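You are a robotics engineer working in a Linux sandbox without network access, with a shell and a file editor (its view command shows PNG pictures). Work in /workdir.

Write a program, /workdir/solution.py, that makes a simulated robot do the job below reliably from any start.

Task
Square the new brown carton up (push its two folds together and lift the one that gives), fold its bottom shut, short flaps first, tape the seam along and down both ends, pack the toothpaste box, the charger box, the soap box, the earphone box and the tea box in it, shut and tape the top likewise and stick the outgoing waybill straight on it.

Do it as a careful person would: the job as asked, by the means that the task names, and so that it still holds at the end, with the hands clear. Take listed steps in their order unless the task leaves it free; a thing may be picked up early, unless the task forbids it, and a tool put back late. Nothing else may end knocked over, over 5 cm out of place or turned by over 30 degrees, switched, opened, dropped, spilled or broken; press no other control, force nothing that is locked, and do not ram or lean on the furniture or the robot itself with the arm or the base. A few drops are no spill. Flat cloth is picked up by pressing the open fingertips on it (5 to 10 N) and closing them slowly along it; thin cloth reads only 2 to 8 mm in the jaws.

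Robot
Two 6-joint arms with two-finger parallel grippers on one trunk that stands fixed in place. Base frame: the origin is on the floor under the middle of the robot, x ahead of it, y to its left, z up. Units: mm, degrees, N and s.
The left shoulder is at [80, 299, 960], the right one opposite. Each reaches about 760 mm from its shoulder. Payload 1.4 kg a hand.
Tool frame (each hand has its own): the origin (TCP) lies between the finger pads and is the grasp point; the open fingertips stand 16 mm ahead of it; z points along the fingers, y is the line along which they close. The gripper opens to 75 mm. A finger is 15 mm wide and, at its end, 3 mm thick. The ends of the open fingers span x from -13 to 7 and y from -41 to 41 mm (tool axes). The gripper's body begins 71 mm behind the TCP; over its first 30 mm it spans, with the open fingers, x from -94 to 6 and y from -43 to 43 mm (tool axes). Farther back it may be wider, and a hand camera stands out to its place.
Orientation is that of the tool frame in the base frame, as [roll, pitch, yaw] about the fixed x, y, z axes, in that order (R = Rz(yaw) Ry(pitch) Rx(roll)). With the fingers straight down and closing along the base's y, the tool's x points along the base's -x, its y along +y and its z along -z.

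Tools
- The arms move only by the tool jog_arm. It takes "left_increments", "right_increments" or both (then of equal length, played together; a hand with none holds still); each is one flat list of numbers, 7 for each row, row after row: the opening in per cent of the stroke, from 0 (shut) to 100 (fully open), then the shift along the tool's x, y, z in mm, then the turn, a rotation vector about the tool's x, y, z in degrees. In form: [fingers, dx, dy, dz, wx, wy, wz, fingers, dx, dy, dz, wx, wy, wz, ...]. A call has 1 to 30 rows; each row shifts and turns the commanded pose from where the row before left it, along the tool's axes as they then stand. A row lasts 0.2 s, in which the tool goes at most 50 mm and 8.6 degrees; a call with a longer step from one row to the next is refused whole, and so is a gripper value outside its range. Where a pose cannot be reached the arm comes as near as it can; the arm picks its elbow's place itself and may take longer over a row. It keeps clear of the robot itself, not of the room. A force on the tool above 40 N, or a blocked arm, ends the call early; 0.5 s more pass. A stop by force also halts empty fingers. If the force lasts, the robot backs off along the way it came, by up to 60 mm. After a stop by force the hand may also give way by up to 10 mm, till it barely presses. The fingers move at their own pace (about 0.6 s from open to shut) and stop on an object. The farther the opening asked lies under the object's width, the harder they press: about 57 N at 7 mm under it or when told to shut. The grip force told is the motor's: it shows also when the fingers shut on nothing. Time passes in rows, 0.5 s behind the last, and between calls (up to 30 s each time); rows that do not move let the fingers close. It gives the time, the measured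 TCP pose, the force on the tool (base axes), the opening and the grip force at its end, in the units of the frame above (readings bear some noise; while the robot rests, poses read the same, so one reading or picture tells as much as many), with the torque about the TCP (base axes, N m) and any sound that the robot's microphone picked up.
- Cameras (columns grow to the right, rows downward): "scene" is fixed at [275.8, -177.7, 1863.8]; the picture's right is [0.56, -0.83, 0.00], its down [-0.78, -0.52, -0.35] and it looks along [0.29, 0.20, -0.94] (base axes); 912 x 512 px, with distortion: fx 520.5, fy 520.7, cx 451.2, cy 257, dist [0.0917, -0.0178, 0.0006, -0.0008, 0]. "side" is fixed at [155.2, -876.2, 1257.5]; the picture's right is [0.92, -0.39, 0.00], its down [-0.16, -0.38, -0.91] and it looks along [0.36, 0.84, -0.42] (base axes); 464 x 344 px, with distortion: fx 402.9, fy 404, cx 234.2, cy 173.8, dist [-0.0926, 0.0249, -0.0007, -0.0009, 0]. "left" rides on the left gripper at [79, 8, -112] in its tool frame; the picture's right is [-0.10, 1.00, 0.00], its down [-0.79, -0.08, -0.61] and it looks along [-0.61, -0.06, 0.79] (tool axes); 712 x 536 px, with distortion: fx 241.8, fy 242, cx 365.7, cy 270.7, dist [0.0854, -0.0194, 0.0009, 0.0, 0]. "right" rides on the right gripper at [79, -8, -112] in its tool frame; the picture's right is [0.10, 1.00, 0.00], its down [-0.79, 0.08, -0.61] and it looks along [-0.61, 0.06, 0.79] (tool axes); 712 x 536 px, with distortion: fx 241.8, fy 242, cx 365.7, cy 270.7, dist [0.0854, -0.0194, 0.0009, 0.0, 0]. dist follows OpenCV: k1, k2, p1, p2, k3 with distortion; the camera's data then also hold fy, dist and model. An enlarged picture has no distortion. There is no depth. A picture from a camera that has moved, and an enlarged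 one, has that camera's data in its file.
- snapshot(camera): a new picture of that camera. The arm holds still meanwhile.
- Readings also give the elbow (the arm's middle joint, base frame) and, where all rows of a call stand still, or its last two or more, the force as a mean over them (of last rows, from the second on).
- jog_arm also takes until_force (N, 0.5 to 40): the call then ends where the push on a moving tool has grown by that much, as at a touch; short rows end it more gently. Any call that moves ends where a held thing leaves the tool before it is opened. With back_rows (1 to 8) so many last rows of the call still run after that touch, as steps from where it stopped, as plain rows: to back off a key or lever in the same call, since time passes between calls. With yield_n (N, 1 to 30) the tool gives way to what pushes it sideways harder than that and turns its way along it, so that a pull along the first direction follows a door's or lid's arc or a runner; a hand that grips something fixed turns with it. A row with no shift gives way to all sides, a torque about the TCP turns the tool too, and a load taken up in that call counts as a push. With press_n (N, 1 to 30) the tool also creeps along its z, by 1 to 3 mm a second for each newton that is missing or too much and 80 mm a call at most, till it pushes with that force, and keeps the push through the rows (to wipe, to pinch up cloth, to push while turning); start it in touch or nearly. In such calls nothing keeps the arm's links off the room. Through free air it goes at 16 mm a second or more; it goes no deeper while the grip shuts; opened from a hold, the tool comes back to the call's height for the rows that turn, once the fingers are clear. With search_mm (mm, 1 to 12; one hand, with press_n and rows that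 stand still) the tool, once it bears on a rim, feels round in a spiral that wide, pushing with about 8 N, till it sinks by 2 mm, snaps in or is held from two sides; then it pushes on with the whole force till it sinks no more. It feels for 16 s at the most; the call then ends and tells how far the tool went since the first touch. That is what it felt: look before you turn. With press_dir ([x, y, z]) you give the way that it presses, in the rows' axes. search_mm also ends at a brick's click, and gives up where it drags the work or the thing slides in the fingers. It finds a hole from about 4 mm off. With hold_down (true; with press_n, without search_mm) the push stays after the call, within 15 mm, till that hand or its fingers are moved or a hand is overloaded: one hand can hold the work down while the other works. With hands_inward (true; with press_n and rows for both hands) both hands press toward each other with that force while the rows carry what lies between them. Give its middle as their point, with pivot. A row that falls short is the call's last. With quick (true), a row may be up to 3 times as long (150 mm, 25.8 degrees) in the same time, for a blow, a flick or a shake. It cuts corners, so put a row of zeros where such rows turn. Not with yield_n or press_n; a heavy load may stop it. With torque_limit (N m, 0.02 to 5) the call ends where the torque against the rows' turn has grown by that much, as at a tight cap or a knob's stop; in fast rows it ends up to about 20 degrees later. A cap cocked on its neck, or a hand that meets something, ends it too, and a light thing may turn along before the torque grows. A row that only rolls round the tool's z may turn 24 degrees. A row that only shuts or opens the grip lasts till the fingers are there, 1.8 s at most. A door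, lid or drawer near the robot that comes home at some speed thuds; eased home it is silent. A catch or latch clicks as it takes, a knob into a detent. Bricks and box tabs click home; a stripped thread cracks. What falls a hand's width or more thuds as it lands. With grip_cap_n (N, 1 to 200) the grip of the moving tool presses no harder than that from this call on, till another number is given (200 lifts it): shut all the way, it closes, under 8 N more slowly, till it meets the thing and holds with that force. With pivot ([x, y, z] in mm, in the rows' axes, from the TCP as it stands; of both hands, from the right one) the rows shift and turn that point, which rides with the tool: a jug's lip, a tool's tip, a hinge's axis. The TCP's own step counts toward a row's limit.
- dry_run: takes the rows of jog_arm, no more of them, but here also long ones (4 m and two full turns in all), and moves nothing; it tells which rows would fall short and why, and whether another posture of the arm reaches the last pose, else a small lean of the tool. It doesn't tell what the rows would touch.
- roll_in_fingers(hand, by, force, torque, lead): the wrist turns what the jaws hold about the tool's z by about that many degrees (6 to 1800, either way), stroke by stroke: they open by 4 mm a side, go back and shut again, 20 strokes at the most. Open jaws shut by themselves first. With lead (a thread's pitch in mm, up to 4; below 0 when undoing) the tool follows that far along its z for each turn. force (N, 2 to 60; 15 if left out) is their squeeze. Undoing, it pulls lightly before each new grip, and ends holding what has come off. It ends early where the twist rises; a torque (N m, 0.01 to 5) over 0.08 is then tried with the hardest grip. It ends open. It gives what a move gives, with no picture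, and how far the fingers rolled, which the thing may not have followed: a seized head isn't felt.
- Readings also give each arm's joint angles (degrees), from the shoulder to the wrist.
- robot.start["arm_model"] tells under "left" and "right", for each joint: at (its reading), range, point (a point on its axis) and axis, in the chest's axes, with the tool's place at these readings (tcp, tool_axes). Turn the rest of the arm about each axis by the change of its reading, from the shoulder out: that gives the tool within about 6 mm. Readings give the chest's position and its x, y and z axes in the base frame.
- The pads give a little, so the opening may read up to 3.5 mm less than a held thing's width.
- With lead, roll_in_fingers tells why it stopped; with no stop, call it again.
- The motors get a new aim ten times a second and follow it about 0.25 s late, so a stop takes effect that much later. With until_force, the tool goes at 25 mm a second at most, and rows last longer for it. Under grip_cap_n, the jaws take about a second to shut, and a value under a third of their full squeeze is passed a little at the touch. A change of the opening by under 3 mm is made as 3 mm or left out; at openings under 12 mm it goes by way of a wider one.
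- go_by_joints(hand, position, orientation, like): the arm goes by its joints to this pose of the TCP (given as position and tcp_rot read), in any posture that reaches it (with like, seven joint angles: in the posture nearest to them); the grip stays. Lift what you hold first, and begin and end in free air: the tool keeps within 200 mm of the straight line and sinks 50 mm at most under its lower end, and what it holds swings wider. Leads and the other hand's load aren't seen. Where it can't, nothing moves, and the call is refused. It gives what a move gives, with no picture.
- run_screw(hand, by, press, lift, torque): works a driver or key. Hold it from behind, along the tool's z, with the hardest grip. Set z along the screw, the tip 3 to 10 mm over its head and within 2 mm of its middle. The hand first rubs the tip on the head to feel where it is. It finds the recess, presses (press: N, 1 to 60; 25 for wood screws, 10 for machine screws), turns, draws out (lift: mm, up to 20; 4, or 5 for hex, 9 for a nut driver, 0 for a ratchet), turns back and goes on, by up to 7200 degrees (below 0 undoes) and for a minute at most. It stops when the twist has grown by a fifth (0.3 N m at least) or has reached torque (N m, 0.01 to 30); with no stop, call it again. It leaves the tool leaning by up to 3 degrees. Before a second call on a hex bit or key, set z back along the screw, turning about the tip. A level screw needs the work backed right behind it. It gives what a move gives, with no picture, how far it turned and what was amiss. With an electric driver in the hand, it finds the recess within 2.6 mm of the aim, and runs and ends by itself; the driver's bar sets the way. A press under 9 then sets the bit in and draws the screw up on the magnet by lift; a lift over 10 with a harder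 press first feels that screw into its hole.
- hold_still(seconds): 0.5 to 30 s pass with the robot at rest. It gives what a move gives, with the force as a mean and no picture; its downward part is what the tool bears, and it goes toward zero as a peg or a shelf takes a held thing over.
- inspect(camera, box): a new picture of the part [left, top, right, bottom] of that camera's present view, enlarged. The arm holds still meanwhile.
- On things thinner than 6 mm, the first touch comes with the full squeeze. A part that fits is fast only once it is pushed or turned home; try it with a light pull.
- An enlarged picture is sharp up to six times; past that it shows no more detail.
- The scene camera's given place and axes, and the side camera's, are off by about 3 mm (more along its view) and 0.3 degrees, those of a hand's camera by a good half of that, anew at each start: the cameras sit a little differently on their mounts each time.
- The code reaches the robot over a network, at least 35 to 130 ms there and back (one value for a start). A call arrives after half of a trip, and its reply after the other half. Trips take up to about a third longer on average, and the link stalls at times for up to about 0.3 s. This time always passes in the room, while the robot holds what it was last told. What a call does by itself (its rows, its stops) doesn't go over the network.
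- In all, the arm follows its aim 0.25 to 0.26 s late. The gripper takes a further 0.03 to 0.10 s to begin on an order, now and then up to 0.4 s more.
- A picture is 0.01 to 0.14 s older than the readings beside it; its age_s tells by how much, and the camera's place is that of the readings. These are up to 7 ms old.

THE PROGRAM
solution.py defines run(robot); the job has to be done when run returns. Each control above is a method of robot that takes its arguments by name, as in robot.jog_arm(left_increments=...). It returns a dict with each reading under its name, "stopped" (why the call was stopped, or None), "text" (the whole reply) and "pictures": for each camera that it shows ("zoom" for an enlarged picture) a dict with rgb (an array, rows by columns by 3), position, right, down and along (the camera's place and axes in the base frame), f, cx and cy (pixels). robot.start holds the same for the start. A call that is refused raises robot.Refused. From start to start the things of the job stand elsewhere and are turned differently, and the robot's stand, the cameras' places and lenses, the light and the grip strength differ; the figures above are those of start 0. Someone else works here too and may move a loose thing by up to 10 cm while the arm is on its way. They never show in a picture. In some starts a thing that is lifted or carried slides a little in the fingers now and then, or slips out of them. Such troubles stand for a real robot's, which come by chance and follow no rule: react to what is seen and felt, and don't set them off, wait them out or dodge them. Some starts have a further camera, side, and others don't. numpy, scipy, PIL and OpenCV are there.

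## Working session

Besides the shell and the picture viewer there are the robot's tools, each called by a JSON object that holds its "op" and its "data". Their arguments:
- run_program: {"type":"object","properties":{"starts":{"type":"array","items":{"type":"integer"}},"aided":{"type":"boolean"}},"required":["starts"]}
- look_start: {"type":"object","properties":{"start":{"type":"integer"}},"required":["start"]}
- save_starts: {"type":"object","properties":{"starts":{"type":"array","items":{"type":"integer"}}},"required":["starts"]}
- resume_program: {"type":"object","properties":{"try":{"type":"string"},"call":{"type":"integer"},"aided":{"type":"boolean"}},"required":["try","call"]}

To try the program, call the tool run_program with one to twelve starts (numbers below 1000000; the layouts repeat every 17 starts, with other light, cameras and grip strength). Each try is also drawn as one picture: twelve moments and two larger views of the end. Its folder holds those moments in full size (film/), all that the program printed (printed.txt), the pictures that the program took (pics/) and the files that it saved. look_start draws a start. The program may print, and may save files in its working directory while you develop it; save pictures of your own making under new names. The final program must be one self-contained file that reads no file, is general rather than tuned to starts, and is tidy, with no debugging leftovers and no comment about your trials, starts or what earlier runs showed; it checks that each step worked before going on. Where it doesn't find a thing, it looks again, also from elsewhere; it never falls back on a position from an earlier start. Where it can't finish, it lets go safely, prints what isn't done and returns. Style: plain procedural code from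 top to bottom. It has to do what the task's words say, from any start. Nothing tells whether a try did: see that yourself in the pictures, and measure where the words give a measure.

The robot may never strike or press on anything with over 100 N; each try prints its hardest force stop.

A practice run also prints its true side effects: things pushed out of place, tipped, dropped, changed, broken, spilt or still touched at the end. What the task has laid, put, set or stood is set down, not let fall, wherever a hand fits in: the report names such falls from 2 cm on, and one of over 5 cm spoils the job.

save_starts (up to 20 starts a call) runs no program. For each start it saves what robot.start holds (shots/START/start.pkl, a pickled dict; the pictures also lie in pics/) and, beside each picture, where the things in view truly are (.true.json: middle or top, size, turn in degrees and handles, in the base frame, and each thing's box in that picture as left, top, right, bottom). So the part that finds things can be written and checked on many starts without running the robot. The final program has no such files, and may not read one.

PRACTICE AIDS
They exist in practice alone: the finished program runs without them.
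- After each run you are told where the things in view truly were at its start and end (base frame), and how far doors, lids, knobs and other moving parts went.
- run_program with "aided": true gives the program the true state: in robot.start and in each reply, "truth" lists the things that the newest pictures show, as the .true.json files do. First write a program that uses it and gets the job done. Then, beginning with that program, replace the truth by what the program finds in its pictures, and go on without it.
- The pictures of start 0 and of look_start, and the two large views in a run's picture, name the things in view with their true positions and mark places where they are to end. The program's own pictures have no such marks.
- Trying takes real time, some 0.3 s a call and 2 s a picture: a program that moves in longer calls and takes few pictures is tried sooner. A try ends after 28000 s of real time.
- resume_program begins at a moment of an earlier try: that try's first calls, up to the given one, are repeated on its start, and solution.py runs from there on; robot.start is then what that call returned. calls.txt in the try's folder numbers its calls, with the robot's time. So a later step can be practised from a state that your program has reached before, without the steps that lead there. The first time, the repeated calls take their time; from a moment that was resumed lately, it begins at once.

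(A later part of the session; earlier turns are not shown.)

```bash
cd /workdir && cat src/c_carton.py src/c_room.py src/d_see.py
```

```text
# ---------------------------------------------------------------- the carton's model
# Its frame lies in its middle: x along the long walls, z towards the end that is being worked on.
# Walls and flaps are numbered short +x, short -x, long +y, long -y; flaps 4 to 7 are at the other end.

TABLE = 750.0
LENGTH, WIDTH, BOARD, FLAP = 220.0, 150.0, 3.5, 75.5
HALF_HEIGHT = (47.0, 47.0, 50.5, 50.5)
HALF_SPAN = (WIDTH / 2, WIDTH / 2, LENGTH / 2, LENGTH / 2)
LID = 54.0


def carton(T, corner=90.0, flaps=np.zeros(8)):
    return dict(pose=T, corner=corner, flaps=np.array(flaps, float))


def with_folds(box, flaps, fold):
    folds = box['flaps'].copy()
    folds[list(flaps)] = fold
    return {**box, 'flaps': folds}


def wall_frame(k, corner=90.0):
    """In the middle of a wall's inner face: x along the wall, y outward."""
    half_turn = pose(np.zeros(3), rot(Z, 180 * (k % 2)))
    if k < 2:
        return half_turn @ pose(LENGTH / 2 * X, rot(Z, corner - 180))
    return half_turn @ pose(rot(Z, corner) @ X * WIDTH / 2)


def flap_frame(k, fold, corner=90.0):
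    """In the middle of a flap's crease, on its inner face: x along the crease, y outward, z to its edge."""
    end = pose(np.zeros(3), rot(Y, 180 * (k // 4)))
    return wall_frame(k % 4, corner) @ end @ pose(HALF_HEIGHT[k % 4] * Z, rot(X, fold))


def panels(box):
    """The four walls and eight flaps, as blocks."""
    found = []
    for k in range(4):
        T = box['pose'] @ wall_frame(k, box['corner'])
        found.append((xf(T, Y * BOARD / 2), T[:3, :3], np.array([HALF_SPAN[k], BOARD / 2, HALF_HEIGHT[k]])))
    for k in range(8):
        T = box['pose'] @ flap_frame(k, box['flaps'][k], box['corner'])
        found.append((xf(T, [0, BOARD / 2, FLAP / 2]), T[:3, :3], np.array([HALF_SPAN[k % 4] - 2.5, BOARD / 2, FLAP / 2])))
    return found


CUBE = np.array([[i, j, k] for i in (-1, 1) for j in (-1, 1) for k in (-1, 1)], float)


def corners(blocks):
    return np.array([middle + (CUBE * half) @ turn.T for middle, turn, half in blocks])


def seam_heading(box):
    return heading(box['pose'][:3, 0])


def is_upright(box):
    return box['pose'][2, 2] > 0.9


def footprint(box):
    """The upright block that holds the whole carton."""
    turn = rot(Z, seam_heading(box))
    points = corners(panels(box)).reshape(-1, 3) @ turn
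    return turn @ (points.max(0) + points.min(0)) / 2, turn, np.ptp(points, axis=0) / 2


def set_down(box, spot, turn, lift=0.0):
    """The carton turned thus, with its middle over the spot and its lowest point `lift` over the table."""
    lowest = corners(panels({**box, 'pose': pose(np.zeros(3), turn)}))[..., 2].min()
    return {**box, 'pose': pose([spot[0], spot[1], TABLE + lift - lowest], turn)}


def on_face(frame, turn, at, tip):
    """The tool pose with this rotation whose fingertip rests on a panel's outer face, at its point (x, z)."""
    reach = np.abs(frame[:3, 1] @ turn) @ [7.5, 2.5, 0]
    return placed(xf(frame, [at[0], BOARD + reach, at[1]]), turn, tip)


# ---------------------------------------------------------------- the room

# A thing's parts: where they lie in its frame, their length, width and top, and their colour beside the table's.
# A box also has its ink: light or dark, and how long the two rows of its name are.
SHAPES = {
    'toothpaste box': [dict(at=(0, 0), size=(145, 40, 34), colour=(-0.42, 0.06, -0.1), ink=(1, 70, 62))],
    'charger box': [dict(at=(0, 0), size=(75, 52, 34), colour=(0.14, 0.08, 0.25), ink=(-1, 47, 48))],
    'soap box': [dict(at=(0, 0), size=(80, 52, 30), colour=(0.56, 0.24, -0.25), ink=(-1, 30, 35))],
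    'earphone box': [dict(at=(0, 0), size=(72, 50, 28), colour=(0.14, 0.09, -0.95), ink=(1, 29, 50))],
    'tea box': [dict(at=(0, 0), size=(68, 50, 40), colour=(-0.25, -0.28, -0.25), ink=(1, 31, 46))],
    'gun': [dict(at=(0, 0), size=(130, 22, 43), colour=(-0.22, 0.46, -0.4)),
            dict(at=(124.5, 27.4), size=(108, 108, 52), colour=(0.58, -0.5, -0.25), round=True),
            dict(at=(124.5, 27.4), size=(76, 76, 54), colour=(-0.2, 0.45, -0.35), round=True)],
    'feeder': [dict(at=(0, 0), size=(105, 118, 75), colour=(0.1, 0.17, -0.95)),
               dict(at=(-36, 0), size=(94, 60, 75), colour=(0.14, 0.08, 0.2))],
}
GUN_HEAD = dict(at=(160, -18), size=(168, 60, 52))
BOXES = [name for name in SHAPES if name.endswith('box')]
WEIGHTS = {'gun': (3.3, (115, 10, 23)), **{name: (0.7, (0, 0, 17)) for name in BOXES}}
THINGS = {}
PARKED = {hand: pose([200, 300 * SIDE[hand], 1010], lean()) for hand in HANDS}
ROOM = [block([21, 0, 798], 0, [300, 900, 100]), block([6, 0, 813], 0, [300, 900, 100]), block([-50, 0, 1300], 0, [70, 70, 900]),
        block([60, 300, 920], 0, [100, 100, 160]), block([60, -300, 920], 0, [100, 100, 160]),
        block([700, 0, TABLE - 50], 0, [1100, 3000, 100])]
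ANYTHING = block([700, 0, TABLE], 0, [1100, 3000, 156])


def bulk(name, T):
    """The blocks that a thing fills when it lies at T."""
    parts = SHAPES[name][:2] + [GUN_HEAD] * (name == 'gun')
    return [(xf(T, [*part['at'], part['size'][2] / 2]), T[:3, :3], np.array(part['size']) / 2) for part in parts]


def surroundings(*but):
    """Everything that an arm has to keep clear of, but for the things named."""
    blocks = ROOM + STATE['walls'] + [part for name, T in THINGS.items() if name not in but for part in bulk(name, T)]
    return blocks if 'carton' in but else blocks + panels(STATE['carton'])


def apart(blocks, others):
    """How far upright blocks stay from other ones, seen from above; below zero where they overlap."""
    gaps = [1e3]
    for middle, turn, half in blocks:
        for other_middle, other_turn, other_half in others:
            ways = np.r_[turn.T[:2], other_turn.T[:2]]
            gaps.append((np.abs(ways @ (middle - other_middle)) - np.abs(ways @ turn) @ half - np.abs(ways @ other_turn) @ other_half).max())
    return min(gaps)


def room_for(blocks):
    return apart(blocks, [part for name, T in THINGS.items() for part in bulk(name, T)])


def choose(what, options, scores):
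    """The best option; after a trouble, any one that is nearly as good."""
    scores = np.asarray(scores, float)
    best = int(np.argmax(scores + 5 * np.random.random(len(scores)) * (scores > 0) * (STATE['retries'] > 0)))
    debug(what, round(scores[best]), options[best] if np.ndim(options[best]) < 2 else best) if 'enter' not in what else 0
    if scores[best] < -2:
        fail(f'no room to {what}')
    return options[best]


def park(hand, opening=None):
    travel(hand, PARKED[hand], surroundings(), opening)


def back_off(hand):
    """Opens fingers that pinch something, and draws them back and up as far as the arm can."""
    if np.linalg.norm(xf(ARM[hand]['aim'], TIP) - xf(PARKED[hand], TIP)) < 30:
        return
    relax(hand)
    follow(12, **{hand: where(hand)})
    if ARM[hand]['held'] is None and finger_gap(hand) > 1:
        fingers(4, **{hand: min(100, finger_gap(hand) / 0.75 + 25)})
    for step in (lambda T: T @ shift(z=-35), lambda T: shift(z=25) @ T):
        T = eased(hand, step(ARM[hand]['aim']))
        if rate(hand, [[T]], ROOM + STATE['walls'], finger_gap(hand), None, other_arm(hand))[0] > 0:
            follow(10, **{hand: T})


def bring(poses, opening):
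    """Takes both hands to their poses, first the one whose place is the freer."""
    first, second = sorted(poses, key=lambda hand: -clearance(hand, solve(hand, poses[hand]), [], 40, None, other_arm(hand))[0])
    if clearance(first, solve(first, poses[first]), [], 40, None, other_arm(first))[0] < 15:
        park(second)
    for hand in (first, second):
        travel(hand, poses[hand], surroundings(), opening[hand] if isinstance(opening, dict) else opening)
    settle(*poses)


# ---------------------------------------------------------------- pictures

CAMERA_AT = np.array([79.0, 0, -112])
TABLE_GREEN = np.array([-0.19, -0.17])
SIGHT = unit(np.array([-0.26, 0, 1]))


def take_view(camera, picture):
    place = pose(picture['position'], np.array([picture['right'], picture['down'], picture['along']]).T)
    lens = np.array([[picture['f'], 0, picture['cx']], [0, picture.get('fy', picture['f']), picture['cy']], [0, 0, 1]])
    view = dict(camera=camera, rgb=picture['rgb'], lens=lens, dist=np.array(picture.get('dist', np.zeros(5)), float), place=place,
                arms=[as_obstacle(hand, joints(hand), finger_gap(hand), ARM[hand]['held']) for hand in HANDS if hand != camera])
    if camera in HANDS:
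        view.update(q=joints(camera), gap=finger_gap(camera), place=inv(reading(camera)) @ place)
    return view


def look(camera, point=None, radius=200):
    """A new picture; enlarged about a point, if one is given."""
    robot, whole = STATE['robot'], STATE['whole'].get(camera)
    if camera in HANDS:
        wait(0.6)
    if point is not None and whole is not None:
        whole = {**whole, 'q': joints(camera)} if camera in HANDS else whole
        size = np.array(whole['rgb'].shape[1::-1])
        half = radius * whole['lens'][0, 0] / np.linalg.norm(view_pose(whole)[:3, 3] - point) * size / size[1]
        middle = np.clip(project(whole, point)[0], half, size - half)
        if (half < size / 2).all():
            box = np.r_[middle - half, middle + half].astype(int).tolist()
            return take_view(camera, note(robot.inspect(camera=camera, box=box))['pictures']['zoom'])
    STATE['whole'][camera] = take_view(camera, note(robot.snapshot(camera=camera))['pictures'][camera])
    return STATE['whole'][camera]


def view_pose(view):
    if view['camera'] in HANDS:
        return tool_pose(view['camera'], view['q']) @ pose(ARM[view['camera']]['errors'][9:]) @ view['place']
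    error = STATE['scene error']
    return pose(view['place'][:3, 3] + error[:3], from_vector(error[3:]) @ view['place'][:3, :3])


def project(view, points):
    """The pixels at which points are seen; far outside the picture for those that lie beside or behind the camera."""
    x, y, z = xf(inv(view_pose(view)), np.reshape(points, (-1, 3))).T
    ahead = z > 0.5 * np.hypot(x, y)
    x, y = x / np.where(ahead, z, 1e9), y / np.where(ahead, z, 1e9)
    r, (k1, k2, p1, p2, _) = x * x + y * y, view['dist']
    grow = 1 + k1 * r + k2 * r * r
    flat = np.c_[x * grow + 2 * p1 * x * y + p2 * (r + 2 * x * x), y * grow + 2 * p2 * x * y + p1 * (r + 2 * y * y), np.ones(len(x))]
    return np.where(ahead[:, None], flat @ view['lens'][:2].T, -1e4)


def sight_lines(view, pixels):
    """The directions, in the camera's axes, in which these pixels look."""
    if len(pixels) == 0:
        return np.zeros((0, 3))
    flat = cv2.undistortPoints(np.array(pixels, float).reshape(-1, 1, 2), view['lens'], view['dist'])[:, 0]
    return unit(np.c_[flat, np.ones(len(flat))])


def on_plane(view, pixels, height):
    T = view_pose(view)
    rays = sight_lines(view, pixels) @ T[:3, :3].T
    return T[:3, 3] + rays * (height - T[2, 3]) / np.minimum(rays[:, 2:], -1e-3)


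def sample(view, image, points, outside=0):
    """What an image that goes with this view shows at points in space, laid out in rows and columns."""
    pixels = project(view, points).reshape(points.shape[:2] + (2,)).astype('f4')
    return cv2.remap(image.astype('f4'), pixels, None, cv2.INTER_LINEAR, borderValue=(outside,) * 3)


def grid(frame, xs, ys):
    return xf(frame, np.stack(np.meshgrid(xs, ys, [0.0], indexing='ij'), -1)[:, :, 0])


def tint(view):
    """For each pixel, how much redder, bluer and brighter it is than the table, as logarithms."""
    if 'tint' not in view:
        red, green, blue = np.log(cv2.GaussianBlur(view['rgb'].astype('f4'), (0, 0), 0.8) + 4).transpose(2, 0, 1)
        colour = np.dstack([red - green, blue - green, green])
        if view['camera'] not in STATE['table colour']:
            seen = sample(view, colour, grid(shift(z=TABLE), np.arange(330, 620, 6), np.arange(-500, 500, 6))).reshape(-1, 3)
            seen = seen[(seen[:, 2] > 3.9) & (np.abs(seen[:, :2] - TABLE_GREEN).max(1) < 0.14)]
            alike = (np.abs(seen[::8, None, :2] - seen[:, :2]).max(2) < 0.025)
            STATE['table colour'][view['camera']] = np.median(seen[alike[np.argmax(alike.sum(1))]], 0)
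        view['tint'] = (colour - STATE['table colour'][view['camera']]).transpose(2, 0, 1)
    return view['tint']


def is_table(view, within=0.11):
    red, blue, light = tint(view)
    return (np.hypot(red, blue) < within) & (light > -1.1)


def is_brown(view):
    red, blue, light = tint(view)
    return (red > 0.18) & (blue < -0.08) & (np.abs(red - blue - 0.58) < 0.25) & (light > -1.6)


def disc(radius):
    return cv2.getStructuringElement(cv2.MORPH_ELLIPSE, (2 * radius + 1,) * 2)


def grow(mask, by):
    """Widens a mask by so many pixels, or narrows it."""
    return (cv2.dilate if by > 0 else cv2.erode)(mask.astype('u1'), disc(abs(by))) > 0


def patches(mask, least):
    """The connected parts of a mask that have at least so many pixels, the largest first."""
    _, labels, stats, _ = cv2.connectedComponentsWithStats(mask.astype('u1'), connectivity=4)
    return [labels == k for k in 1 + np.argsort(-stats[1:, 4]) if stats[k, 4] >= least]


def outline(view, inside, thing, most=160):
    """Sight lines along the border of `inside`, where it runs between the thing and the bare table."""
    table = np.any(patches(grow(is_table(view), -1), inside.size / 100) + [np.zeros_like(inside)], 0)
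    border = grow(inside, 1) & ~grow(inside, -1) & grow(table, 4) & grow(thing, 3)
    pixels = np.argwhere(border)[:, ::-1]
    return view, sight_lines(view, np.random.default_rng(0).permutation(pixels)[:most])


def ray_gaps(outlines, blocks):
    """By how much each sight line misses the blocks; below zero, how deep it runs through them."""
    places = [view_pose(view) for view, _ in outlines]
    origins = np.concatenate([np.tile(T[:3, 3], (len(lines), 1)) for T, (_, lines) in zip(places, outlines)])
    rays = np.concatenate([lines @ T[:3, :3].T for T, (_, lines) in zip(places, outlines)])
    middles, turns, halves = map(np.array, zip(*blocks))
    along, one, two = rays @ turns, [1, 2, 0], [2, 0, 1]
    reach = halves[:, None, one] * np.abs(along[..., two]) + halves[:, None, two] * np.abs(along[..., one])
    gaps = np.abs(np.cross((origins - middles[:, None]) @ turns, along)) - reach
    return (gaps / np.sqrt(np.maximum(1 - along ** 2, 1e-6))).max(2).min(0)


def fit(gaps, guess, leeway, scales=(12, 4, 1.5)):
    """The values near the guess that make the gaps small, outliers aside, and the gaps that remain."""
    guess, leeway = np.array(guess, float), np.array(leeway, float)

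    def errors(change, scale):
        miss = gaps(guess + change * leeway) / scale
        return np.r_[np.sign(miss) * np.sqrt(np.log1p(miss ** 2)) / 3, change]

    change = np.zeros(len(guess))
    for scale in scales:
        change = least_squares(errors, change, args=(scale,), ftol=1e-3, xtol=1e-3, max_nfev=15).x
    return guess + change * leeway, gaps(guess + change * leeway)


def viewpoints(hand, target, distances, blocks):
    """Hand poses, and their postures, that show the target from these distances."""
    turns = [lean(towards, tilt, towards - yaw) for towards in range(-180, 180, 30) for tilt in range(0, 61, 15)
             for yaw in range(-90, 91, 30) if tilt or not towards]
    poses = np.array([placed(target - distance * turn @ SIGHT, turn, CAMERA_AT) for turn in turns for distance in distances])
    poses = poses[(margin(posture(hand, poses)) > 10) & (poses[:, 0] @ np.r_[CAMERA_AT, 1] > min(target[0] - 90, 230))]
    if len(poses):
        poses = poses[clearance(hand, posture(hand, poses), blocks, 75, ARM[hand]['held'], other_arm(hand)) > 30]
    return poses, posture(hand, poses)
```

```bash
cd /workdir && cat src/e_find.py
```

```text
# ---------------------------------------------------------------- finding the things

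def flat_carton(x, y, seam):
    return set_down(carton(np.eye(4), 2.0), (x, y), rot(Z, seam) @ rot(X, -90))


def carton_outline(view, box, leeway):
    """The outline of the brown patches that lie where the carton is expected."""
    expected = np.zeros(view['rgb'].shape[:2], 'u1')
    things = [part for name, T in THINGS.items() for part in bulk(name, T)]
    for blocks, wider, value in ((panels(box), leeway, 1), (things, 8, 0)):
        for middle, turn, half in blocks:
            pixels = project(view, middle + (CUBE * (half + wider)) @ turn.T)
            if (pixels[:, 0] > -1e4).all():
                cv2.fillConvexPoly(expected, cv2.convexHull(pixels.astype('i4')), value)
    return outline(view, tint(view)[0] - tint(view)[1] > 0.28, is_brown(view) & (expected & beside_arms(view) > 0))


def spot_flat_carton(view):
    """Where the large brown sheet lies, and the heading of its length."""
    points = grid(shift(z=TABLE + 8), np.arange(100, 800, 4), np.arange(-450, 450, 4))
    brown = grow(grow(grow(sample(view, is_brown(view), points) > 0.5, 2), -14), 12)
    for patch in patches(brown, 2500)[:1]:
        (x, y), (a, b), angle = cv2.minAreaRect(points[patch][:, :2].astype('f4'))
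        spot = [x, y, (angle + 45) % 90 + 45]
        seen = [carton_outline(view, flat_carton(*spot), 50)]
        spot, gaps = fit(lambda p: ray_gaps(seen, panels(flat_carton(*p))), spot, [50, 50, 10], (25, 8, 3))
        if (np.abs(gaps) < 4).sum() > 70:
            return spot
    return None


def fit_carton(box, views, flaps, corner, leeway):
    """The carton near this one that best explains its outline in these views, and the share of the outline that it explains."""
    tilt = rot(Z, -seam_heading(box)) @ box['pose'][:3, :3]
    seen = [carton_outline(view, box, leeway + 30) for view in views]
    if len(seen[-1][1]) < 40:
        return 0, box

    def model(values):
        return set_down(with_folds({**box, 'corner': values[3]}, flaps, values[4:]), values[:2], rot(Z, values[2]) @ tilt)

    here, (view, lines) = box['pose'][:3, 3], seen[-1]
    rays, eye = lines @ view_pose(view)[:3, :3].T, view_pose(view)[:3, 3]
    there = np.percentile(eye + rays * (here[2] - eye[2]) / rays[:, 2:], (5, 95), axis=0).mean(0)
    best = 0, box
    for spot, turn in [(here, 0), (there, 0), (there, leeway / 3), (there, -leeway / 3)] + [(here + leeway * way, 0) for way in (X, Y, -X, -Y)]:
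        if best[0] < 0.86:
            guess = np.r_[spot[:2], seam_heading(box) + turn, box['corner'], box['flaps'][list(flaps)]]
            values, gaps = fit(lambda p: ray_gaps(seen, panels(model(p))), guess,
                               np.r_[leeway, leeway, leeway / 3, corner, [15] * len(flaps)], (20, 7, 2.5))
            best = max(best, (np.mean(np.abs(gaps) < 3), model(values)), key=lambda found: found[0])
    return best


def find_carton(flaps=(), corner=1.0, leeway=30):
    """Corrects the carton's place, its corner angle and these flaps.

    While they do not fit its outline, it looks from elsewhere too, and considers the other ways in which it may have come to lie.
    """
    middle = STATE['carton']['pose'][:3, 3]
    for attempt, hands in enumerate(((), (), ('left',), HANDS)):
        views = []
        for hand in hands:
            views += look_from(hand, middle, (380, 420, 460), surroundings() + [block(middle, 0, [420, 420, 260])], attempt)
            park(hand)
        views.append(look('scene', middle, 280 + 30 * attempt))
        share, box = max((fit_carton(box, views, flaps, corner, leeway + 35 * attempt)
                          for box in [STATE['carton']] + STATE['otherwise'] * (attempt > 0)), key=lambda found: found[0])
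        debug('  found', box['pose'][:2, 3].round(), round(seam_heading(box), 1), round(box['corner'], 1), box['flaps'].round(), round(share, 2))
        if share > 0.8 - 0.07 * attempt:
            STATE.update(carton=box, otherwise=[])
            return
    fail('the carton is not to be seen as it should stand')


def carton_moved():
    """Tells whether the carton's outline has left its known place; if so, finds it again with the arms away."""
    box = STATE['carton']
    seen = carton_outline(look('scene', box['pose'][:3, 3], 280), box, 110)
    debug('  outline', len(seen[1]), np.mean(np.abs(ray_gaps([seen], panels(box))) < 6).round(2) if len(seen[1]) else 0)
    if len(seen[1]) < 25 or np.mean(np.abs(ray_gaps([seen], panels(box))) < 6) > 0.6:
        return False
    debug('again, moved')
    for hand in HANDS:
        back_off(hand)
        park(hand)
    find_carton(leeway=80)
    return True


def beside_arms(view):
    """The pixels that no arm covers."""
    clear = np.ones(view['rgb'].shape[:2], 'u1')
    for middles, radii in view['arms']:
        sizes = (radii + 10) * view['lens'][0, 0] / np.linalg.norm(middles - view_pose(view)[:3, 3], axis=1)
        for pixel, size in zip(project(view, middles).astype(int).tolist(), sizes):
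            cv2.circle(clear, pixel, int(size), 0, -1)
    return clear


def unhidden(view, points):
    """How much a view counts at each point: nothing where an arm is in the way, little where it looks askew."""
    T = view_pose(view)
    rays = unit(points - T[:3, 3])
    weight = sample(view, beside_arms(view), points) * rays[..., 2] ** 4
    if view['camera'] in HANDS:
        x, y, z = np.moveaxis(rays @ (T @ inv(view['place']))[:3, :3], -1, 0)
        between = (np.abs(y) < (view['gap'] / 2 - 6) / 160 * np.hypot(x, z)) & (x > -1.3 * z)
        weight *= (x > -0.55 * z) | (np.abs(y) > (view['gap'] / 2 + 24) / 72 * np.abs(x)) | between
    else:
        weight *= points[..., 0] > 190
    return weight


def likeness(views, points, colour):
    """How much the views agree that this colour is seen at each point."""
    total, weights = 0, 0.05
    for view in views:
        weight = unhidden(view, points)
        seen = cv2.GaussianBlur(sample(view, tint(view).transpose(1, 2, 0), points), (0, 0), 1.2)
        spread = np.array([0.07, 0.06, 0.45]) + 0.3 * np.abs(colour)
        total, weights = total + weight * np.exp(-(((seen - colour) / spread) ** 2).sum(2) / 2), weights + weight
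    return total / weights


def covers(part, points, margin=0):
    x, y = np.moveaxis(np.abs(points[..., :2] - part['at']), -1, 0)
    length, width = np.array(part['size'][:2]) / 2 + margin
    return np.hypot(x, y) < length if part.get('round') else (x < length) & (y < width)


def vacant(points, name, room):
    """The points that stay this far from the walls and from all things but the one named."""
    blocks = STATE['walls'] + [part for other, T in THINGS.items() if other != name for part in bulk(other, T)]
    return np.all([(np.abs((points - middle) @ turn) > half + [room, room, 20]).any(2) for middle, turn, half in blocks], 0)


def colour_matches(name, views, middle, reach, yaws):
    """The free places, each with its likeliest headings, where a thing's colours are seen best with bare table round them, and how well."""
    parts = SHAPES[name]
    span = 4 * (max(abs(part['at'][0]) + part['size'][0] // 2 for part in parts) // 4 + 7)
    xs, ys = (np.arange(m - r - span, m + r + span, 4.0) for m, r in zip(middle, reach))
    maps = [likeness(views, grid(shift(z=TABLE + part['size'][2]), xs, ys), part['colour']) for part in parts]
    maps.append(likeness(views, grid(shift(z=TABLE + 15), xs, ys), np.zeros(3)))
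    points = grid(shift(z=TABLE + 30), xs, ys)
    shown = 1 - 0.05 / (0.05 + sum(unhidden(view, points) for view in views))
    free = (np.abs(points[..., :2] - middle) <= reach).all(2)
    free &= vacant(points, name, 12) & (np.linalg.norm(points - JOINTS[HANDS[name not in BOXES]][0][0], axis=2) < 740)
    scores = []
    for yaw in yaws:
        local = grid(pose(np.zeros(3), rot(Z, -yaw)), *[np.arange(-span, span + 1, 4)] * 2)
        masks = [covers(part, local, -4) & ~np.any([covers(top, local) for top in parts[k + 1:]] + [local[..., 2] > 0], 0)
                 for k, part in enumerate(parts)]
        masks.append(np.any([covers(part, local, 24) for part in parts], 0) & ~np.any([covers(part, local, 8) for part in parts], 0))
        means = [cv2.filter2D(image, -1, mask / mask.sum()) / (cv2.filter2D(shown, -1, mask / mask.sum()) + 0.1) ** 0.75
                 for image, mask in zip(maps, masks)]
        scores.append(free * np.prod(np.maximum(means, 0), 0) ** (1 / len(means)))
    scores, found = np.array(scores).reshape(len(yaws), -1), []
    points = points.reshape(-1, 3) - 30 * Z
    for _ in range(3):
        near = np.linalg.norm(points - points[np.argmax(scores.max(0))], axis=1) < 50
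        there = scores * near
        found += [(there[k].max(), pose(points[np.argmax(there[k])], rot(Z, yaws[k]))) for k in np.argsort(-there.max(1))[:6]]
        scores -= there
    return found


def rim(part):
    """Points along the edge of a part's top, and the directions that lead outward there."""
    length, width, height = part['size']
    if part.get('round'):
        outward = np.array([rot(Z, angle) @ X for angle in range(0, 360, 10)])
        points = outward * length / 2
    else:
        sides = [(s * X, Y, length, width) for s in (-1, 1)] + [(s * Y, X, width, length) for s in (-1, 1)]
        outward = np.repeat([side[0] for side in sides], 12, 0)
        points = np.array([out * far / 2 + t * along * wide for out, along, far, wide in sides for t in np.linspace(-0.44, 0.44, 12)])
    return points + [*part['at'], height], outward


NUDGES = [np.array([pose([step * x, step * y, 0], rot(Z, turn * w)) for x in range(-reach, reach + 1) for y in range(-reach, reach + 1) for w in range(-3, 4)])
          for step, turn, reach in ((2.5, 2.5, 6), (1.2, 1.2, 3), (0.5, 0.5, 3))]


def sharpen(parts, T, views):
    """Shifts and turns a pose until the edges of the parts' tops lie on edges in the pictures. Tells also how well they do."""
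    points, outward = map(np.concatenate, zip(*map(rim, parts)))
    weights = np.array([unhidden(view, xf(T, points)[None])[0] for view in views])
    weights *= weights.mean(1, keepdims=True) ** 2
    weights /= weights.sum(0) + 0.1 * weights.max() + 1e-9
    shown = weights.sum(0).reshape(-1, 12).mean(1)
    for nudges, across in zip(NUDGES, (2.4, 1.6, 1.2)):
        tries = T @ nudges
        sides = [(points + s * across * outward) @ tries[:, :3, :3].transpose(0, 2, 1) + tries[:, None, :3, 3] for s in (-1, 1)]
        edges = np.zeros(sides[0].shape[:2])
        for view, weight in zip(views, weights):
            if weight.mean() > 0.05:
                inside, outside = (sample(view, tint(view).transpose(1, 2, 0), side) for side in sides)
                edges += np.tanh(np.linalg.norm((inside - outside) * [6, 6, 2.5], axis=2)) * weight
        scores = np.sqrt(edges.reshape(len(tries), -1, 12).mean(2) * shown).mean(1) ** 2 / (shown.mean() + 0.05) ** 1.6
        T = tries[np.argmax(scores)]
    return scores.max(), T


def search(name, views, middle, reach, yaws):
    """The pose at which a thing's colours and edges are seen best, and how well."""
    matches = colour_matches(name, views, middle, reach, yaws)
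    found = [(colour, *sharpen(SHAPES[name], T, views)) for colour, T in matches if colour >= 0.6 * matches[0][0]]
    colour, edges, T = max(found, key=lambda match: match[0] * match[1] ** 2)
    STATE['parts'] = colour, edges
    return np.sqrt(colour * edges), T


def printed(part, points):
    """How much ink lies on a box's top at these points: its name in two rows, and a stripe along one edge."""
    _, upper, lower = part['ink']
    x, y = 2 * np.abs(points[..., 0]), points[..., 1] / part['size'][1]
    return 0.7 * ((x < upper) & (np.abs(y - 0.16) < 0.16) | (x < lower) & (np.abs(y + 0.19) < 0.07)) + (y < -0.39)


def match_print(name, view, T, reach, turns, step):
    """How well a box's print is seen at best within reach of T, and at which pose."""
    part = SHAPES[name][0]
    span = int(np.hypot(*part['size'][:2]) / 2 / step) + 1
    shifts, inner, outer = (step * np.arange(-n, n + 1) for n in (int(reach / step), span, int(reach / step) + span))
    points = grid(T @ shift(z=part['size'][2]), outer, outer)
    red, blue, light = sample(view, tint(view).transpose(1, 2, 0), points).transpose(2, 0, 1)
    strokes = cv2.morphologyEx(part['ink'][0] * (light + (red + blue) / 3), cv2.MORPH_TOPHAT, disc(int(7 / step)))
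    shown = (unhidden(view, points) > 0.003) & vacant(points, name, -6)
    image = shown * cv2.GaussianBlur(np.sqrt(strokes + 0.03), (0, 0), 1.8 / step)
    hue = shown * np.exp(-((red - part['colour'][0]) ** 2 + (blue - part['colour'][1]) ** 2) / 0.08)
    best = -1, T
    for turn in turns:
        local = grid(pose(np.zeros(3), rot(Z, -turn)), inner, inner)
        mask = covers(part, local, -1).astype('f4')
        ink = mask * cv2.GaussianBlur(printed(part, local).astype('f4'), (0, 0), 1.8 / step)
        sums = [cv2.matchTemplate(a.astype('f4'), b, cv2.TM_CCORR) / mask.sum() for a, b in (
            (shown, mask), (image, mask), (image ** 2, mask), (shown, ink), (shown, ink ** 2), (image, ink), (hue, mask))]
        seen, seen_square, inked, inked_square, both, hued = np.array(sums[1:]) / (sums[0] + 1e-3)
        scores = (both - seen * inked) / np.sqrt((seen_square - seen ** 2 + 0.0005) * (inked_square - inked ** 2 + 0.002))
        scores *= np.clip(0.5 + 1.5 * hued, 0, 1) * np.sqrt(np.clip(sums[0] / 0.9, 0, 1))
        i, j = np.unravel_index(np.argmax(scores), scores.shape)
        if scores[i, j] > best[0]:
            best = scores[i, j], T @ pose([shifts[i], shifts[j], 0], rot(Z, turn))
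    return best


def search_table(name, views):
    return search(name, views, (STATE['front'] + 270, 0), (300, 620), range(-90, 90, 12) if name in BOXES else range(-120, 121, 12))


def unknown_things(near):
    """What the arms keep clear of while they do not know what stands on the table."""
    return ROOM + [ANYTHING, block([near + 500, 0, TABLE], 0, [500, 3000, 560]),
                   block([500, 650, 1000], 0, [1500, 300, 1000]), block([100, 500, 1021], 0, [300, 110, 50])]


def calibrate(views, spot):
    """Finds the errors of the arms and of the scene camera with which all views agree on the flat carton."""
    def gaps(values):
        STATE['scene error'], ARM['left']['errors'], ARM['right']['errors'] = np.split(values[3:], [6, 18])
        return ray_gaps(seen, panels(flat_carton(*values[:3])))

    start = np.r_[spot, np.zeros(30)]
    leeway = np.r_[30, 30, 5, [3] * 3, [0.3] * 3, ([1.0] * 6 + [2.5] * 3 + [2, 2, 3]) * 2]
    seen = [carton_outline(view, flat_carton(*spot), 45) for view in views]
    values, left = fit(gaps, start, leeway, (25, 8, 3, 1.5))
    if np.median(np.abs(left)) > 3:
        fail('the cameras do not agree on where the carton lies')
    for hand in HANDS:
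        ARM[hand]['aim'] = tool_pose(hand, ARM[hand]['q'])
    return values[:3]


def find_room(views):
    """Finds the table's front edge, the wall with the door on the left, and the card that stands behind the carton."""
    xs, ys = np.arange(100, 1100, 4), np.arange(-500, 700, 4)
    points = grid(shift(z=TABLE), xs, ys)
    bare = likeness(views, points, np.zeros(3)) > 0.3
    front = xs[np.argmax(bare.sum(1) > 40)]
    left = ys[::-1][np.argmax(bare[(xs > front) & (xs < front + 600)].sum(0)[::-1] > 25)]
    STATE.update(front=front, left=left)
    STATE['walls'] = [block([500, left + 150, 1000], 0, [1500, 300, 1000]), block([front - 130, left, 1021], 0, [260, 120, 50])]
    x, y = STATE['carton']['pose'][:2, 3]
    solid = grow(grow(~bare & (points[..., 0] > x + 200) & (np.abs(points[..., 1] - y) < 420), -12), 12)
    foot = np.c_[xs[np.argmax(solid, 0)], ys][solid.any(0)]
    near, slope = np.median(foot[np.abs(foot[:, 1] - y) < 100, 0]), 0
    (near, slope), gaps = fit(lambda p: foot[:, 0] - p[0] - p[1] * (foot[:, 1] - y), [near, slope], [100, 0.3], (20, 6))
    foot = foot[np.abs(gaps) < 15]
    card = pose(np.r_[(foot[0] + foot[-1]) / 2, TABLE], rot(Z, -np.degrees(np.arctan(slope))) @ rot(Y, 30))
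    STATE['walls'].append((xf(card, [50, 0, 170]), card[:3, :3], np.array([50, np.linalg.norm(foot[-1] - foot[0]) / 2 + 10, 170])))


def tour(hand, middle, blocks):
    """Pictures of the flat carton from postures that differ as much as they can."""
    poses, q = viewpoints(hand, middle, (280, 330, 400), blocks)
    chosen = [int(np.argmax(margin(q)))]
    for _ in range(6):
        chosen.append(int(np.argmax(np.linalg.norm((q[:, None] - q[chosen]) * [2, 1.5, 1.5, 1, 1, 0.6], axis=2).min(1))))
    views = []
    for k in sorted(chosen, key=lambda k: q[k, 5]):
        travel(hand, poses[k], blocks)
        views.append(look(hand))
    return views


def look_from(hand, target, distances, blocks, choice=0):
    """A picture of the target from as straight above as the arm easily gets, or from a lesser choice of place."""
    poses, q = viewpoints(hand, target, distances, blocks)
    if len(poses) == 0:
        return []
    steep = -(poses[:, :3, :3] @ SIGHT)[:, 2]
    order = np.argsort(np.abs(q - ARM[hand]['q']).max(1) / 300 - steep - np.minimum(margin(q), 25) / 200)
    travel(hand, poses[order[7 * choice % len(order)]], blocks)
    return [look(hand)]


def look_round(views, blocks):
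    """Adds pictures from the hands of those parts of the table that the arms hid from the scene camera."""
    points = grid(shift(z=TABLE + 35), STATE['front'] + np.arange(-20, 460, 10), np.arange(-540, STATE['left'] - 30, 10))
    tried = np.zeros(points.shape[:2], bool)
    for _ in range(7):
        unseen = (np.max([unhidden(view, points) for view in views], 0) < 0.5) & ~tried
        depth = cv2.distanceTransform(np.pad(unseen, 1).astype('u1'), cv2.DIST_L2, 3)[1:-1, 1:-1]
        if depth.max() < 2.9:
            break
        target = points.reshape(-1, 3)[np.argmax(depth)]
        tried |= np.linalg.norm(points - target, axis=2) < 50
        views += look_from(HANDS[int(target[1] < 0)], target, (340, 290), blocks + [ANYTHING])


def survey():
    """Calibrates arms and cameras on the flat carton, and finds everything on the table."""
    for hand in HANDS:
        travel(hand, PARKED[hand], unknown_things(330), 100)
    for _ in range(3):
        whole = look('scene')
        spot = spot_flat_carton(whole)
        if spot is not None:
            break
    else:
        fail('the flat carton is not to be seen')
    blocks, middle = unknown_things(spot[0]), np.r_[spot[:2], TABLE]
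    close, wide = [look('scene', middle, 240)], [whole]
    for hand in HANDS:
        close += tour(hand, middle, blocks)
        travel(hand, PARKED[hand], blocks)
    STATE['carton'] = flat_carton(*calibrate(close, spot))
    find_room(wide + close)
    look_round(wide, ROOM + STATE['walls'])
    find_room(wide + close)
    scores = {}
    for name in sorted(SHAPES, key=lambda name: name == 'charger box'):
        scores[name], THINGS[name] = search_table(name, wide)
    debug('survey', *[round(score, 2) for score in scores.values()])
    for name in SHAPES:
        if scores[name] < 0.5:
            find_thing(name, HANDS[name not in BOXES])
    for hand in HANDS:
        park(hand)
```

```bash
cd /workdir && cat src/g_open.py
```

```text
# ---------------------------------------------------------------- handling the carton

def left_fold():
    """On the table under the lying carton's left fold: y points along the long walls, away from the carton."""
    box = STATE['carton']
    return pose(box['pose'][:3, 3] * [1, 1, 0] + TABLE * Z, rot(Z, seam_heading(box) - 90)) @ shift(0, (LENGTH + WIDTH * cos(box['corner'])) / 2)


def at_left_fold(F, pitch, aside, slide, up, roll=35):
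    return F @ placed([aside, -slide, up], rot(Y, -pitch) @ rot(X, -roll) @ lean(), TIP - 3 * Y)


def site_of(box):
    return np.r_[box['pose'][:2, 3], seam_heading(box)]


def drag_carton(site, span):
    """Slides the carton to a site under two fingertips, which press on its top this far from its middle."""
    box = STATE['carton']
    top = corners(panels(box))[..., 2].max() - 1
    stations = 2 + int(np.abs(site - site_of(box)) @ [1, 1, 2] / 60)
    frames = [pose([*at[:2], top], rot(Z, at[2] - 90)) for at in np.linspace(site_of(box), site, stations)]
    options = [(inward, tilt, ahead) for inward in (0, 30, 60) for tilt in (0, 10, 20, 30, 40) for ahead in (-30, 0, 30)]
    ways, other = {}, None
    for hand in HANDS:
        tries = np.array([[placed(xf(F, [ahead, span * SIDE[hand], 0]), lean(-inward * SIDE[hand], tilt), TIP) for F in frames]
                          for inward, tilt, ahead in options])
        scores = rate(hand, np.concatenate([shift(z=25) @ tries[:, :1], tries], 1), surroundings('carton'), 0)
        ways[hand] = choose('press on the carton', tries, np.minimum(scores, 20) + [sin(o[0]) * o[1] / 4 - abs(o[2]) / 10 for o in options])
    bring({hand: shift(z=25) @ ways[hand][0] for hand in HANDS}, 0)
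    if carton_moved():
        return drag_carton(site, span)
    follow(10, **{hand: [way[0], (way[0], -8 * Z)] for hand, way in ways.items()})
    for k in range(1, stations):
        follow(10, **{hand: (way[k], 2.5 * unit(way[k][:3, 3] - way[k - 1][:3, 3]) - 8 * Z) for hand, way in ways.items()})
        for hand in HANDS:
            trim(hand, Z, 0.7, turning=False)
        report('dragged')
    for hand in HANDS:
        relax(hand)
    follow(10, **{hand: [way[-1], lifted(hand, 45, way[-1])] for hand, way in ways.items()})
    STATE['carton'] = moved(box, site, 1, 0, 0)


def move_carton(site, span, within=40):
    """Drags the carton until it stands at the site. It turns less than the fingertips do."""
    for _ in range(4):
        off = site - site_of(STATE['carton'])
        if np.abs(off) @ [1, 1, 3] < within:
            return
        drag_carton(site + off * [0, 0, 0.2], span)
        withdraw()
    fail('the carton does not slide')


def flat_site():
    return np.array([max(375, STATE['front'] + 90), 10, 90])


def working_room():
    """The part of the table that the carton and the left hand at its fold need."""
    x, y, _ = flat_site()
    return [block([x + 15, y, TABLE], 0, [310, 400, 10]), block([x, y + 190, TABLE], 0, [130, 150, 10])]


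def slide_flat_carton():
    """Slides the flat carton to where both arms are strong, square to the robot."""
    now, best = site_of(STATE['carton']), flat_site()
    sites = [best + [x, y, seam] for x in range(-10, 61, 10) for y in range(-30, 61, 10) for seam in (-5, 0, 5)]

    def sheet(site):
        return [block([*site[:2], TABLE], site[2], [374, 252, 10])]

    site = choose('lay the carton', sites, [50 + min(20, room_for(sheet(site))) + min(0, room_for(sheet((site + now) / 2)))
                                            - np.abs(site - best) @ [0.4, 0.2, 1] for site in sites])
    move_carton(site, 115, 32)


def push_folds_together(force, roll):
    """Squeezes the flat carton between the shut fingers and lifts it until it gives."""
    F = left_fold()
    along, free = F[:3, 1], surroundings('carton')

    def right_at(pitch, aside, slide, angle, up=0):
        place = [aside, -slide - LENGTH - 3 - WIDTH * cos(angle), 140 * sin(angle) + up]
        return F @ placed(place, rot(Y, -pitch) @ rot(X, 3 + angle / 6) @ lean(), TIP + 3 * Y)

    options = [(pitch, aside) for pitch in (0, 8, 16, 24, 32) for aside in (0, -15, 15)]
    cost = np.array([pitch / 4 + abs(aside) / 5 for pitch, aside in options])
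    low = choose('reach the left fold', options, np.minimum(15, rate(
        'left', [[at_left_fold(F, *o, slide, 0) for slide in (-10, 60)] for o in options], free, 0) + 12) - cost + 12)
    high = choose('reach the right fold', options, np.minimum(15, rate(
        'right', [[right_at(*o, 8, 0), right_at(*o, 60, 100)] for o in options], free, 0) + 6) - cost + 12)

    def left(slide, up, push=None, down=0):
        T = at_left_fold(F, *low, slide, up + table['left'], roll)
        return T if push is None else (T, -push * along - down * Z)

    def right(slide, angle, up, push=None, down=0):
        T = right_at(*high, slide, angle, up + table['right'])
        return T if push is None else (T, push * along - down * Z)

    def width():
        return (xf(where('left'), TIP) - xf(where('right'), TIP)) @ along

    table = {'left': 0, 'right': 0}
    bring({'left': left(-22, 22), 'right': right(20, 0, 22)}, 0)
    if carton_moved():
        return
    table = touch_down(left=left(-22, 0), right=right(20, 0, 0))
    follow(6, left=[left(-22, 3), left(-8, 3), left(-8, 3, 0, 4), left(0, 3, 6, 4)],
           right=[right(20, 0, 2), right(7, 0, 2), right(7, 0, 0, 0, 3), right(0, 0, 0, 6, 4)])
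    gave = False
    if off_aim('left')[2] < 5.5:
        follow(10, left=left(0, 3, force, 4), right=right(0, 0, 0, min(force, 17), 0.6 * force))
    if off_aim('left')[2] < 9 and off_aim('left') @ along > -28:
        flat = width()
        follow(6, left=left(0, 28, force), right=right(0, 0, 0, min(force, 17), 0.6 * force))
        report('left up')
        if off_aim('left') @ along > -35:
            follow(8, left=[left(0, 28, force), left(0, 8, 15)], right=[right(0, 6, 6, min(force, 18)), right(0, 22, 4, 15)])
            report('right up %.0f' % (flat - width()))
            gave = flat - width() > 8
    STATE['otherwise'] = [STATE['carton'], set_down({**STATE['carton'], 'corner': 45}, xf(F, [0, -60 - (LENGTH + WIDTH * cos(45)) / 2, 0]), STATE['carton']['pose'][:3, :3])]
    if gave:
        stations = [(32, 10), (45, 7), (62, 6), (80, 5), (95, 5)]
        follow(10, left=[left(0, 4, push, 1) for _, push in stations], right=[right(0, angle, 0, push) for angle, push in stations])
        follow(12, left=[left(0, 16, 5), left(60, 16, 5)], right=[right(0, 95, 0, 5), right(60, 95, 0, 5)])
        report('open')
        follow(12, left=[left(60, 16, 2), left(55, 16), left(40, 20), left(20, 45)],
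               right=[right(60, 75, 0, 2), right(60, 55, 0), right(60, 30, 0), right(85, 30, 45)])
        STATE['carton'] = STATE['otherwise'][1]
    else:
        debug('again push')
        follow(10, left=[left(0, 3, 4, 2), left(-15, 20)], right=[right(0, 0, 0, 4, 2), right(15, 0, 20)])
    withdraw(corner=30)


def bend_past_square():
    """Takes the raised fold between the open fingers and bends the walls well past square, since they spring back."""
    F, box = left_fold(), STATE['carton']
    along, free, corner = F[:3, 1], surroundings('carton'), box['corner']

    def right_at(pitch, angle, up=0, back=0):
        place = [0, -back - LENGTH - 3 - WIDTH * cos(angle), 138 * sin(angle) - 1 + up]
        return F @ placed(place, rot(Y, -pitch) @ rot(X, 24) @ lean(), TIP - 20 * Y)

    pitches = [0, 8, 16, 24, 32]
    low = choose('reach the left fold', pitches, rate('left', [[at_left_fold(F, p, 0, -12, 0)] for p in pitches], free, 0) + 10)
    high = choose('reach the right fold', pitches, rate('right', [[right_at(p, a) for a in (corner, 90, 135)] for p in pitches], free, 40))
    bring({'left': at_left_fold(F, low, 0, -24, 22), 'right': right_at(high, corner, 30, 10)}, {'left': 0, 'right': 53})
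    if carton_moved():
        return
    table = touch_down(left=at_left_fold(F, low, 0, -24, 0))['left']
    follow(10, left=[at_left_fold(F, low, 0, slide, table + 4) for slide in (-24, -8)], right=right_at(high, corner, 0, 8))
    STATE['otherwise'] = [box]
    follow(10, left=[(at_left_fold(F, low, 0, 0, table + 3), -4 * along - 3 * Z)],
           right=[(right_at(high, angle), 3 * along - np.clip(angle - 55, 0, 42) / 6 * Z) for angle in np.linspace(corner, 100, 4)])
    report('square')
    follow(20, left=[at_left_fold(F, low, 0, -20, 8), at_left_fold(F, low, 0, -70, 70)])
    STATE['carton'] = set_down({**box, 'corner': 125}, xf(F, [0, -70, 0]), box['pose'][:3, :3])
    park('left')
    follow(10, right=[(right_at(high, angle), -3 * Z) for angle in (110, 120, 130, 138)])
    report('over')
    wait(10)
    follow(10, right=[right_at(high, angle, 5) for angle in (125, 110, 95, 80)] + [right_at(high, 80, 50)])
    STATE['carton'] = set_down({**box, 'corner': 85}, xf(F, [0, -116, 0]), box['pose'][:3, :3])
    withdraw(corner=15)


def square_up():
    for force, roll in ((21, 38), (23, 35), (23, 41), (26, 38), (26, 32), (28, 40), (28, 35), (26, 36)):
        if STATE['carton']['corner'] < 20:
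            slide_flat_carton()
            push_folds_together(force, roll)
        if 20 <= STATE['carton']['corner'] < 72:
            bend_past_square()
        if STATE['carton']['corner'] >= 72:
            return
    fail('the carton does not open')


def work_site():
    """Where the carton is folded and taped, and its heading: there the arms need not cross while the gun goes round it."""
    return np.array([max(405, STATE['front'] + 95), -50, 141])


def moved(box, site, share, roll, lift):
    """The carton when it has gone this share of the way to a site, rolled about its length and lifted."""
    now = site_of(box)
    x, y, seam = now + (site - now) * share
    return set_down(box, (x, y), rot(Z, seam) @ rot(X, roll) @ rot(Z, -now[2]) @ box['pose'][:3, :3], lift)


def stand_up(last_bend):
    """Pinches the upper flap of the lying carton and stands it up at the work site. Bending the flap in eases a high reach."""
    box, site = STATE['carton'], work_site()
    if is_upright(box):
        return
    way = [moved(box, site, *step) for step in ((0, 0, 0), (0, 12, 6), (0.2, 25, 22), (0.5, 45, 26))]
    standing = moved(box, site, 1, 90, 0)
    edge = pose(xf(standing['pose'], [0, WIDTH / 2, 0]) * [1, 1, 0] + TABLE * Z, rot(Z, site[2]))
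    way += [{**box, 'pose': edge @ pose(lift * Z, rot(X, -tilt)) @ inv(edge) @ standing['pose']} for tilt, lift in ((18, 20), (18, 0), (10, 0), (3, 0))]
    bends = (-16, -6, 0, 0, 0, 0, last_bend / 2, last_bend)

    def pinching(slant, flip, aside):
        grip = pose([aside, BOARD / 2, 52], rot(Y, slant) @ axes(-Z, flip * Y))
        poses = [b['pose'] @ flap_frame(3, bend, b['corner']) @ grip for b, bend in zip(way, bends)]
        poses[0][:3, 3] = (box['pose'] @ flap_frame(3, box['flaps'][3], box['corner']) @ grip)[:3, 3]
        return [poses[0] @ shift(z=-60)] + poses + [pose(poses[-1][:3, 3] + 62 * Z, rot(edge[:3, 0], -12) @ poses[-1][:3, :3])]

    options = [(slant, flip, aside) for slant in range(-15, 61, 15) for flip in (1, -1) for aside in (-75, -50, -25, 0)]
    scores = rate('right', [pinching(*o) for o in options], surroundings('carton'), 37)
    poses = pinching(*choose('pinch the flap', options, np.minimum(scores, 20) + [o[2] / 15 for o in options]))
    travel('right', poses[0], surroundings(), 50)
    settle('right')
    if carton_moved():
        return stand_up(last_bend)
    follow(15, right=poses[1])
    fingers(5, right=0)
    report('pinched %.1f' % finger_gap('right'))
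    check_pinch('right')
    STATE['otherwise'] = [box, standing]
    follow(12, 4, right=poses[2:6])
    report('up')
    settle('right', within=4)
    follow(8, 3, right=poses[6:9])
    report('down')
    fingers(4, right=25)
    follow(15, openings={'right': 70}, right=poses[9])
    STATE['carton'] = standing
    withdraw(corner=4)
    if not is_upright(STATE['carton']):
        fail('the carton does not stand')


def lay_down():
    """Squeezes the standing carton between two fingertips and tips it away from the robot, on to its side.

    The tips hold only while they stand nearly square to the walls, so they keep their slant and spin as the carton rolls.
    """
    box = STATE['carton']
    C = box['pose']
    rolls = (0, 12, 26, 42, 58, 74, 88)
    way = [moved(box, site_of(box), 0, roll, 5 * sin(2 * roll))['pose'] for roll in rolls]
    ways, pushes = {}, {}
    for k, hand in enumerate(HANDS):
        spot = xf(wall_frame(k, box['corner']), [-50 * SIDE[hand], BOARD + 2, -24])
        pushes[hand] = -(C @ wall_frame(k, box['corner']))[:3, 1]
        slants = [cos(15) * pushes[hand] + sin(15) * C[:3, :3] @ [0, -sin(pitch), -cos(pitch)] for pitch in range(20, 101, 10)]
        tries = np.array([[placed(xf(T, spot), axes(along, rot(C[:3, 0], spin + min(roll, 52)) @ Z), TIP) for roll, T in zip(rolls, way)]
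                          for along in slants for spin in range(0, 360, 15)])
        ends = pose(-30 * pushes[hand]) @ tries[:, [0, -1]]
        ways[hand] = choose('take the carton by its ends', tries, overall(*(rate(hand, poses, surroundings('carton'), 0) for poses in (tries, ends))))

    def holding(k, inward, force=0):
        return {hand: (pose(inward * pushes[hand]) @ ways[hand][k], force * pushes[hand]) for hand in HANDS}

    bring({hand: T for hand, (T, _) in holding(0, -25).items()}, 0)
    if carton_moved():
        return lay_down()
    report('near')
    STATE['otherwise'] = [box, moved(box, site_of(box), 0, 90, 0)]
    follow(6, **holding(0, 2))
    follow(8, **holding(0, 4, 9))
    report('squeezed')
    for k in range(1, len(rolls)):
        follow(10, 4, **holding(k, 4, 9))
        for hand in HANDS:
            trim(hand, pushes[hand], 0.5, turning=False)
        report('rolled')
    for hand in HANDS:
        relax(hand)
    follow(8, **holding(-1, 0))
    follow(12, **holding(-1, -30))
    STATE['carton'] = STATE['otherwise'][1]
    withdraw()


def lay_on_side():
    """Lays the carton down with its open end towards the robot; from then on that is the end that is worked on."""
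    site = np.array([max(430, STATE['front'] + 115), 0, 90])
    if is_upright(STATE['carton']):
        move_carton(site, 80)
        lay_down()
    if is_upright(STATE['carton']):
        fail('the carton does not tip over')
    move_carton(site, 80, 75)
    box = STATE['carton']
    STATE['carton'] = carton(box['pose'] @ pose(np.zeros(3), rot(X, 180)), 180 - box['corner'], box['flaps'][[4, 5, 7, 6, 0, 1, 3, 2]])
    STATE['flipped'] = True
```

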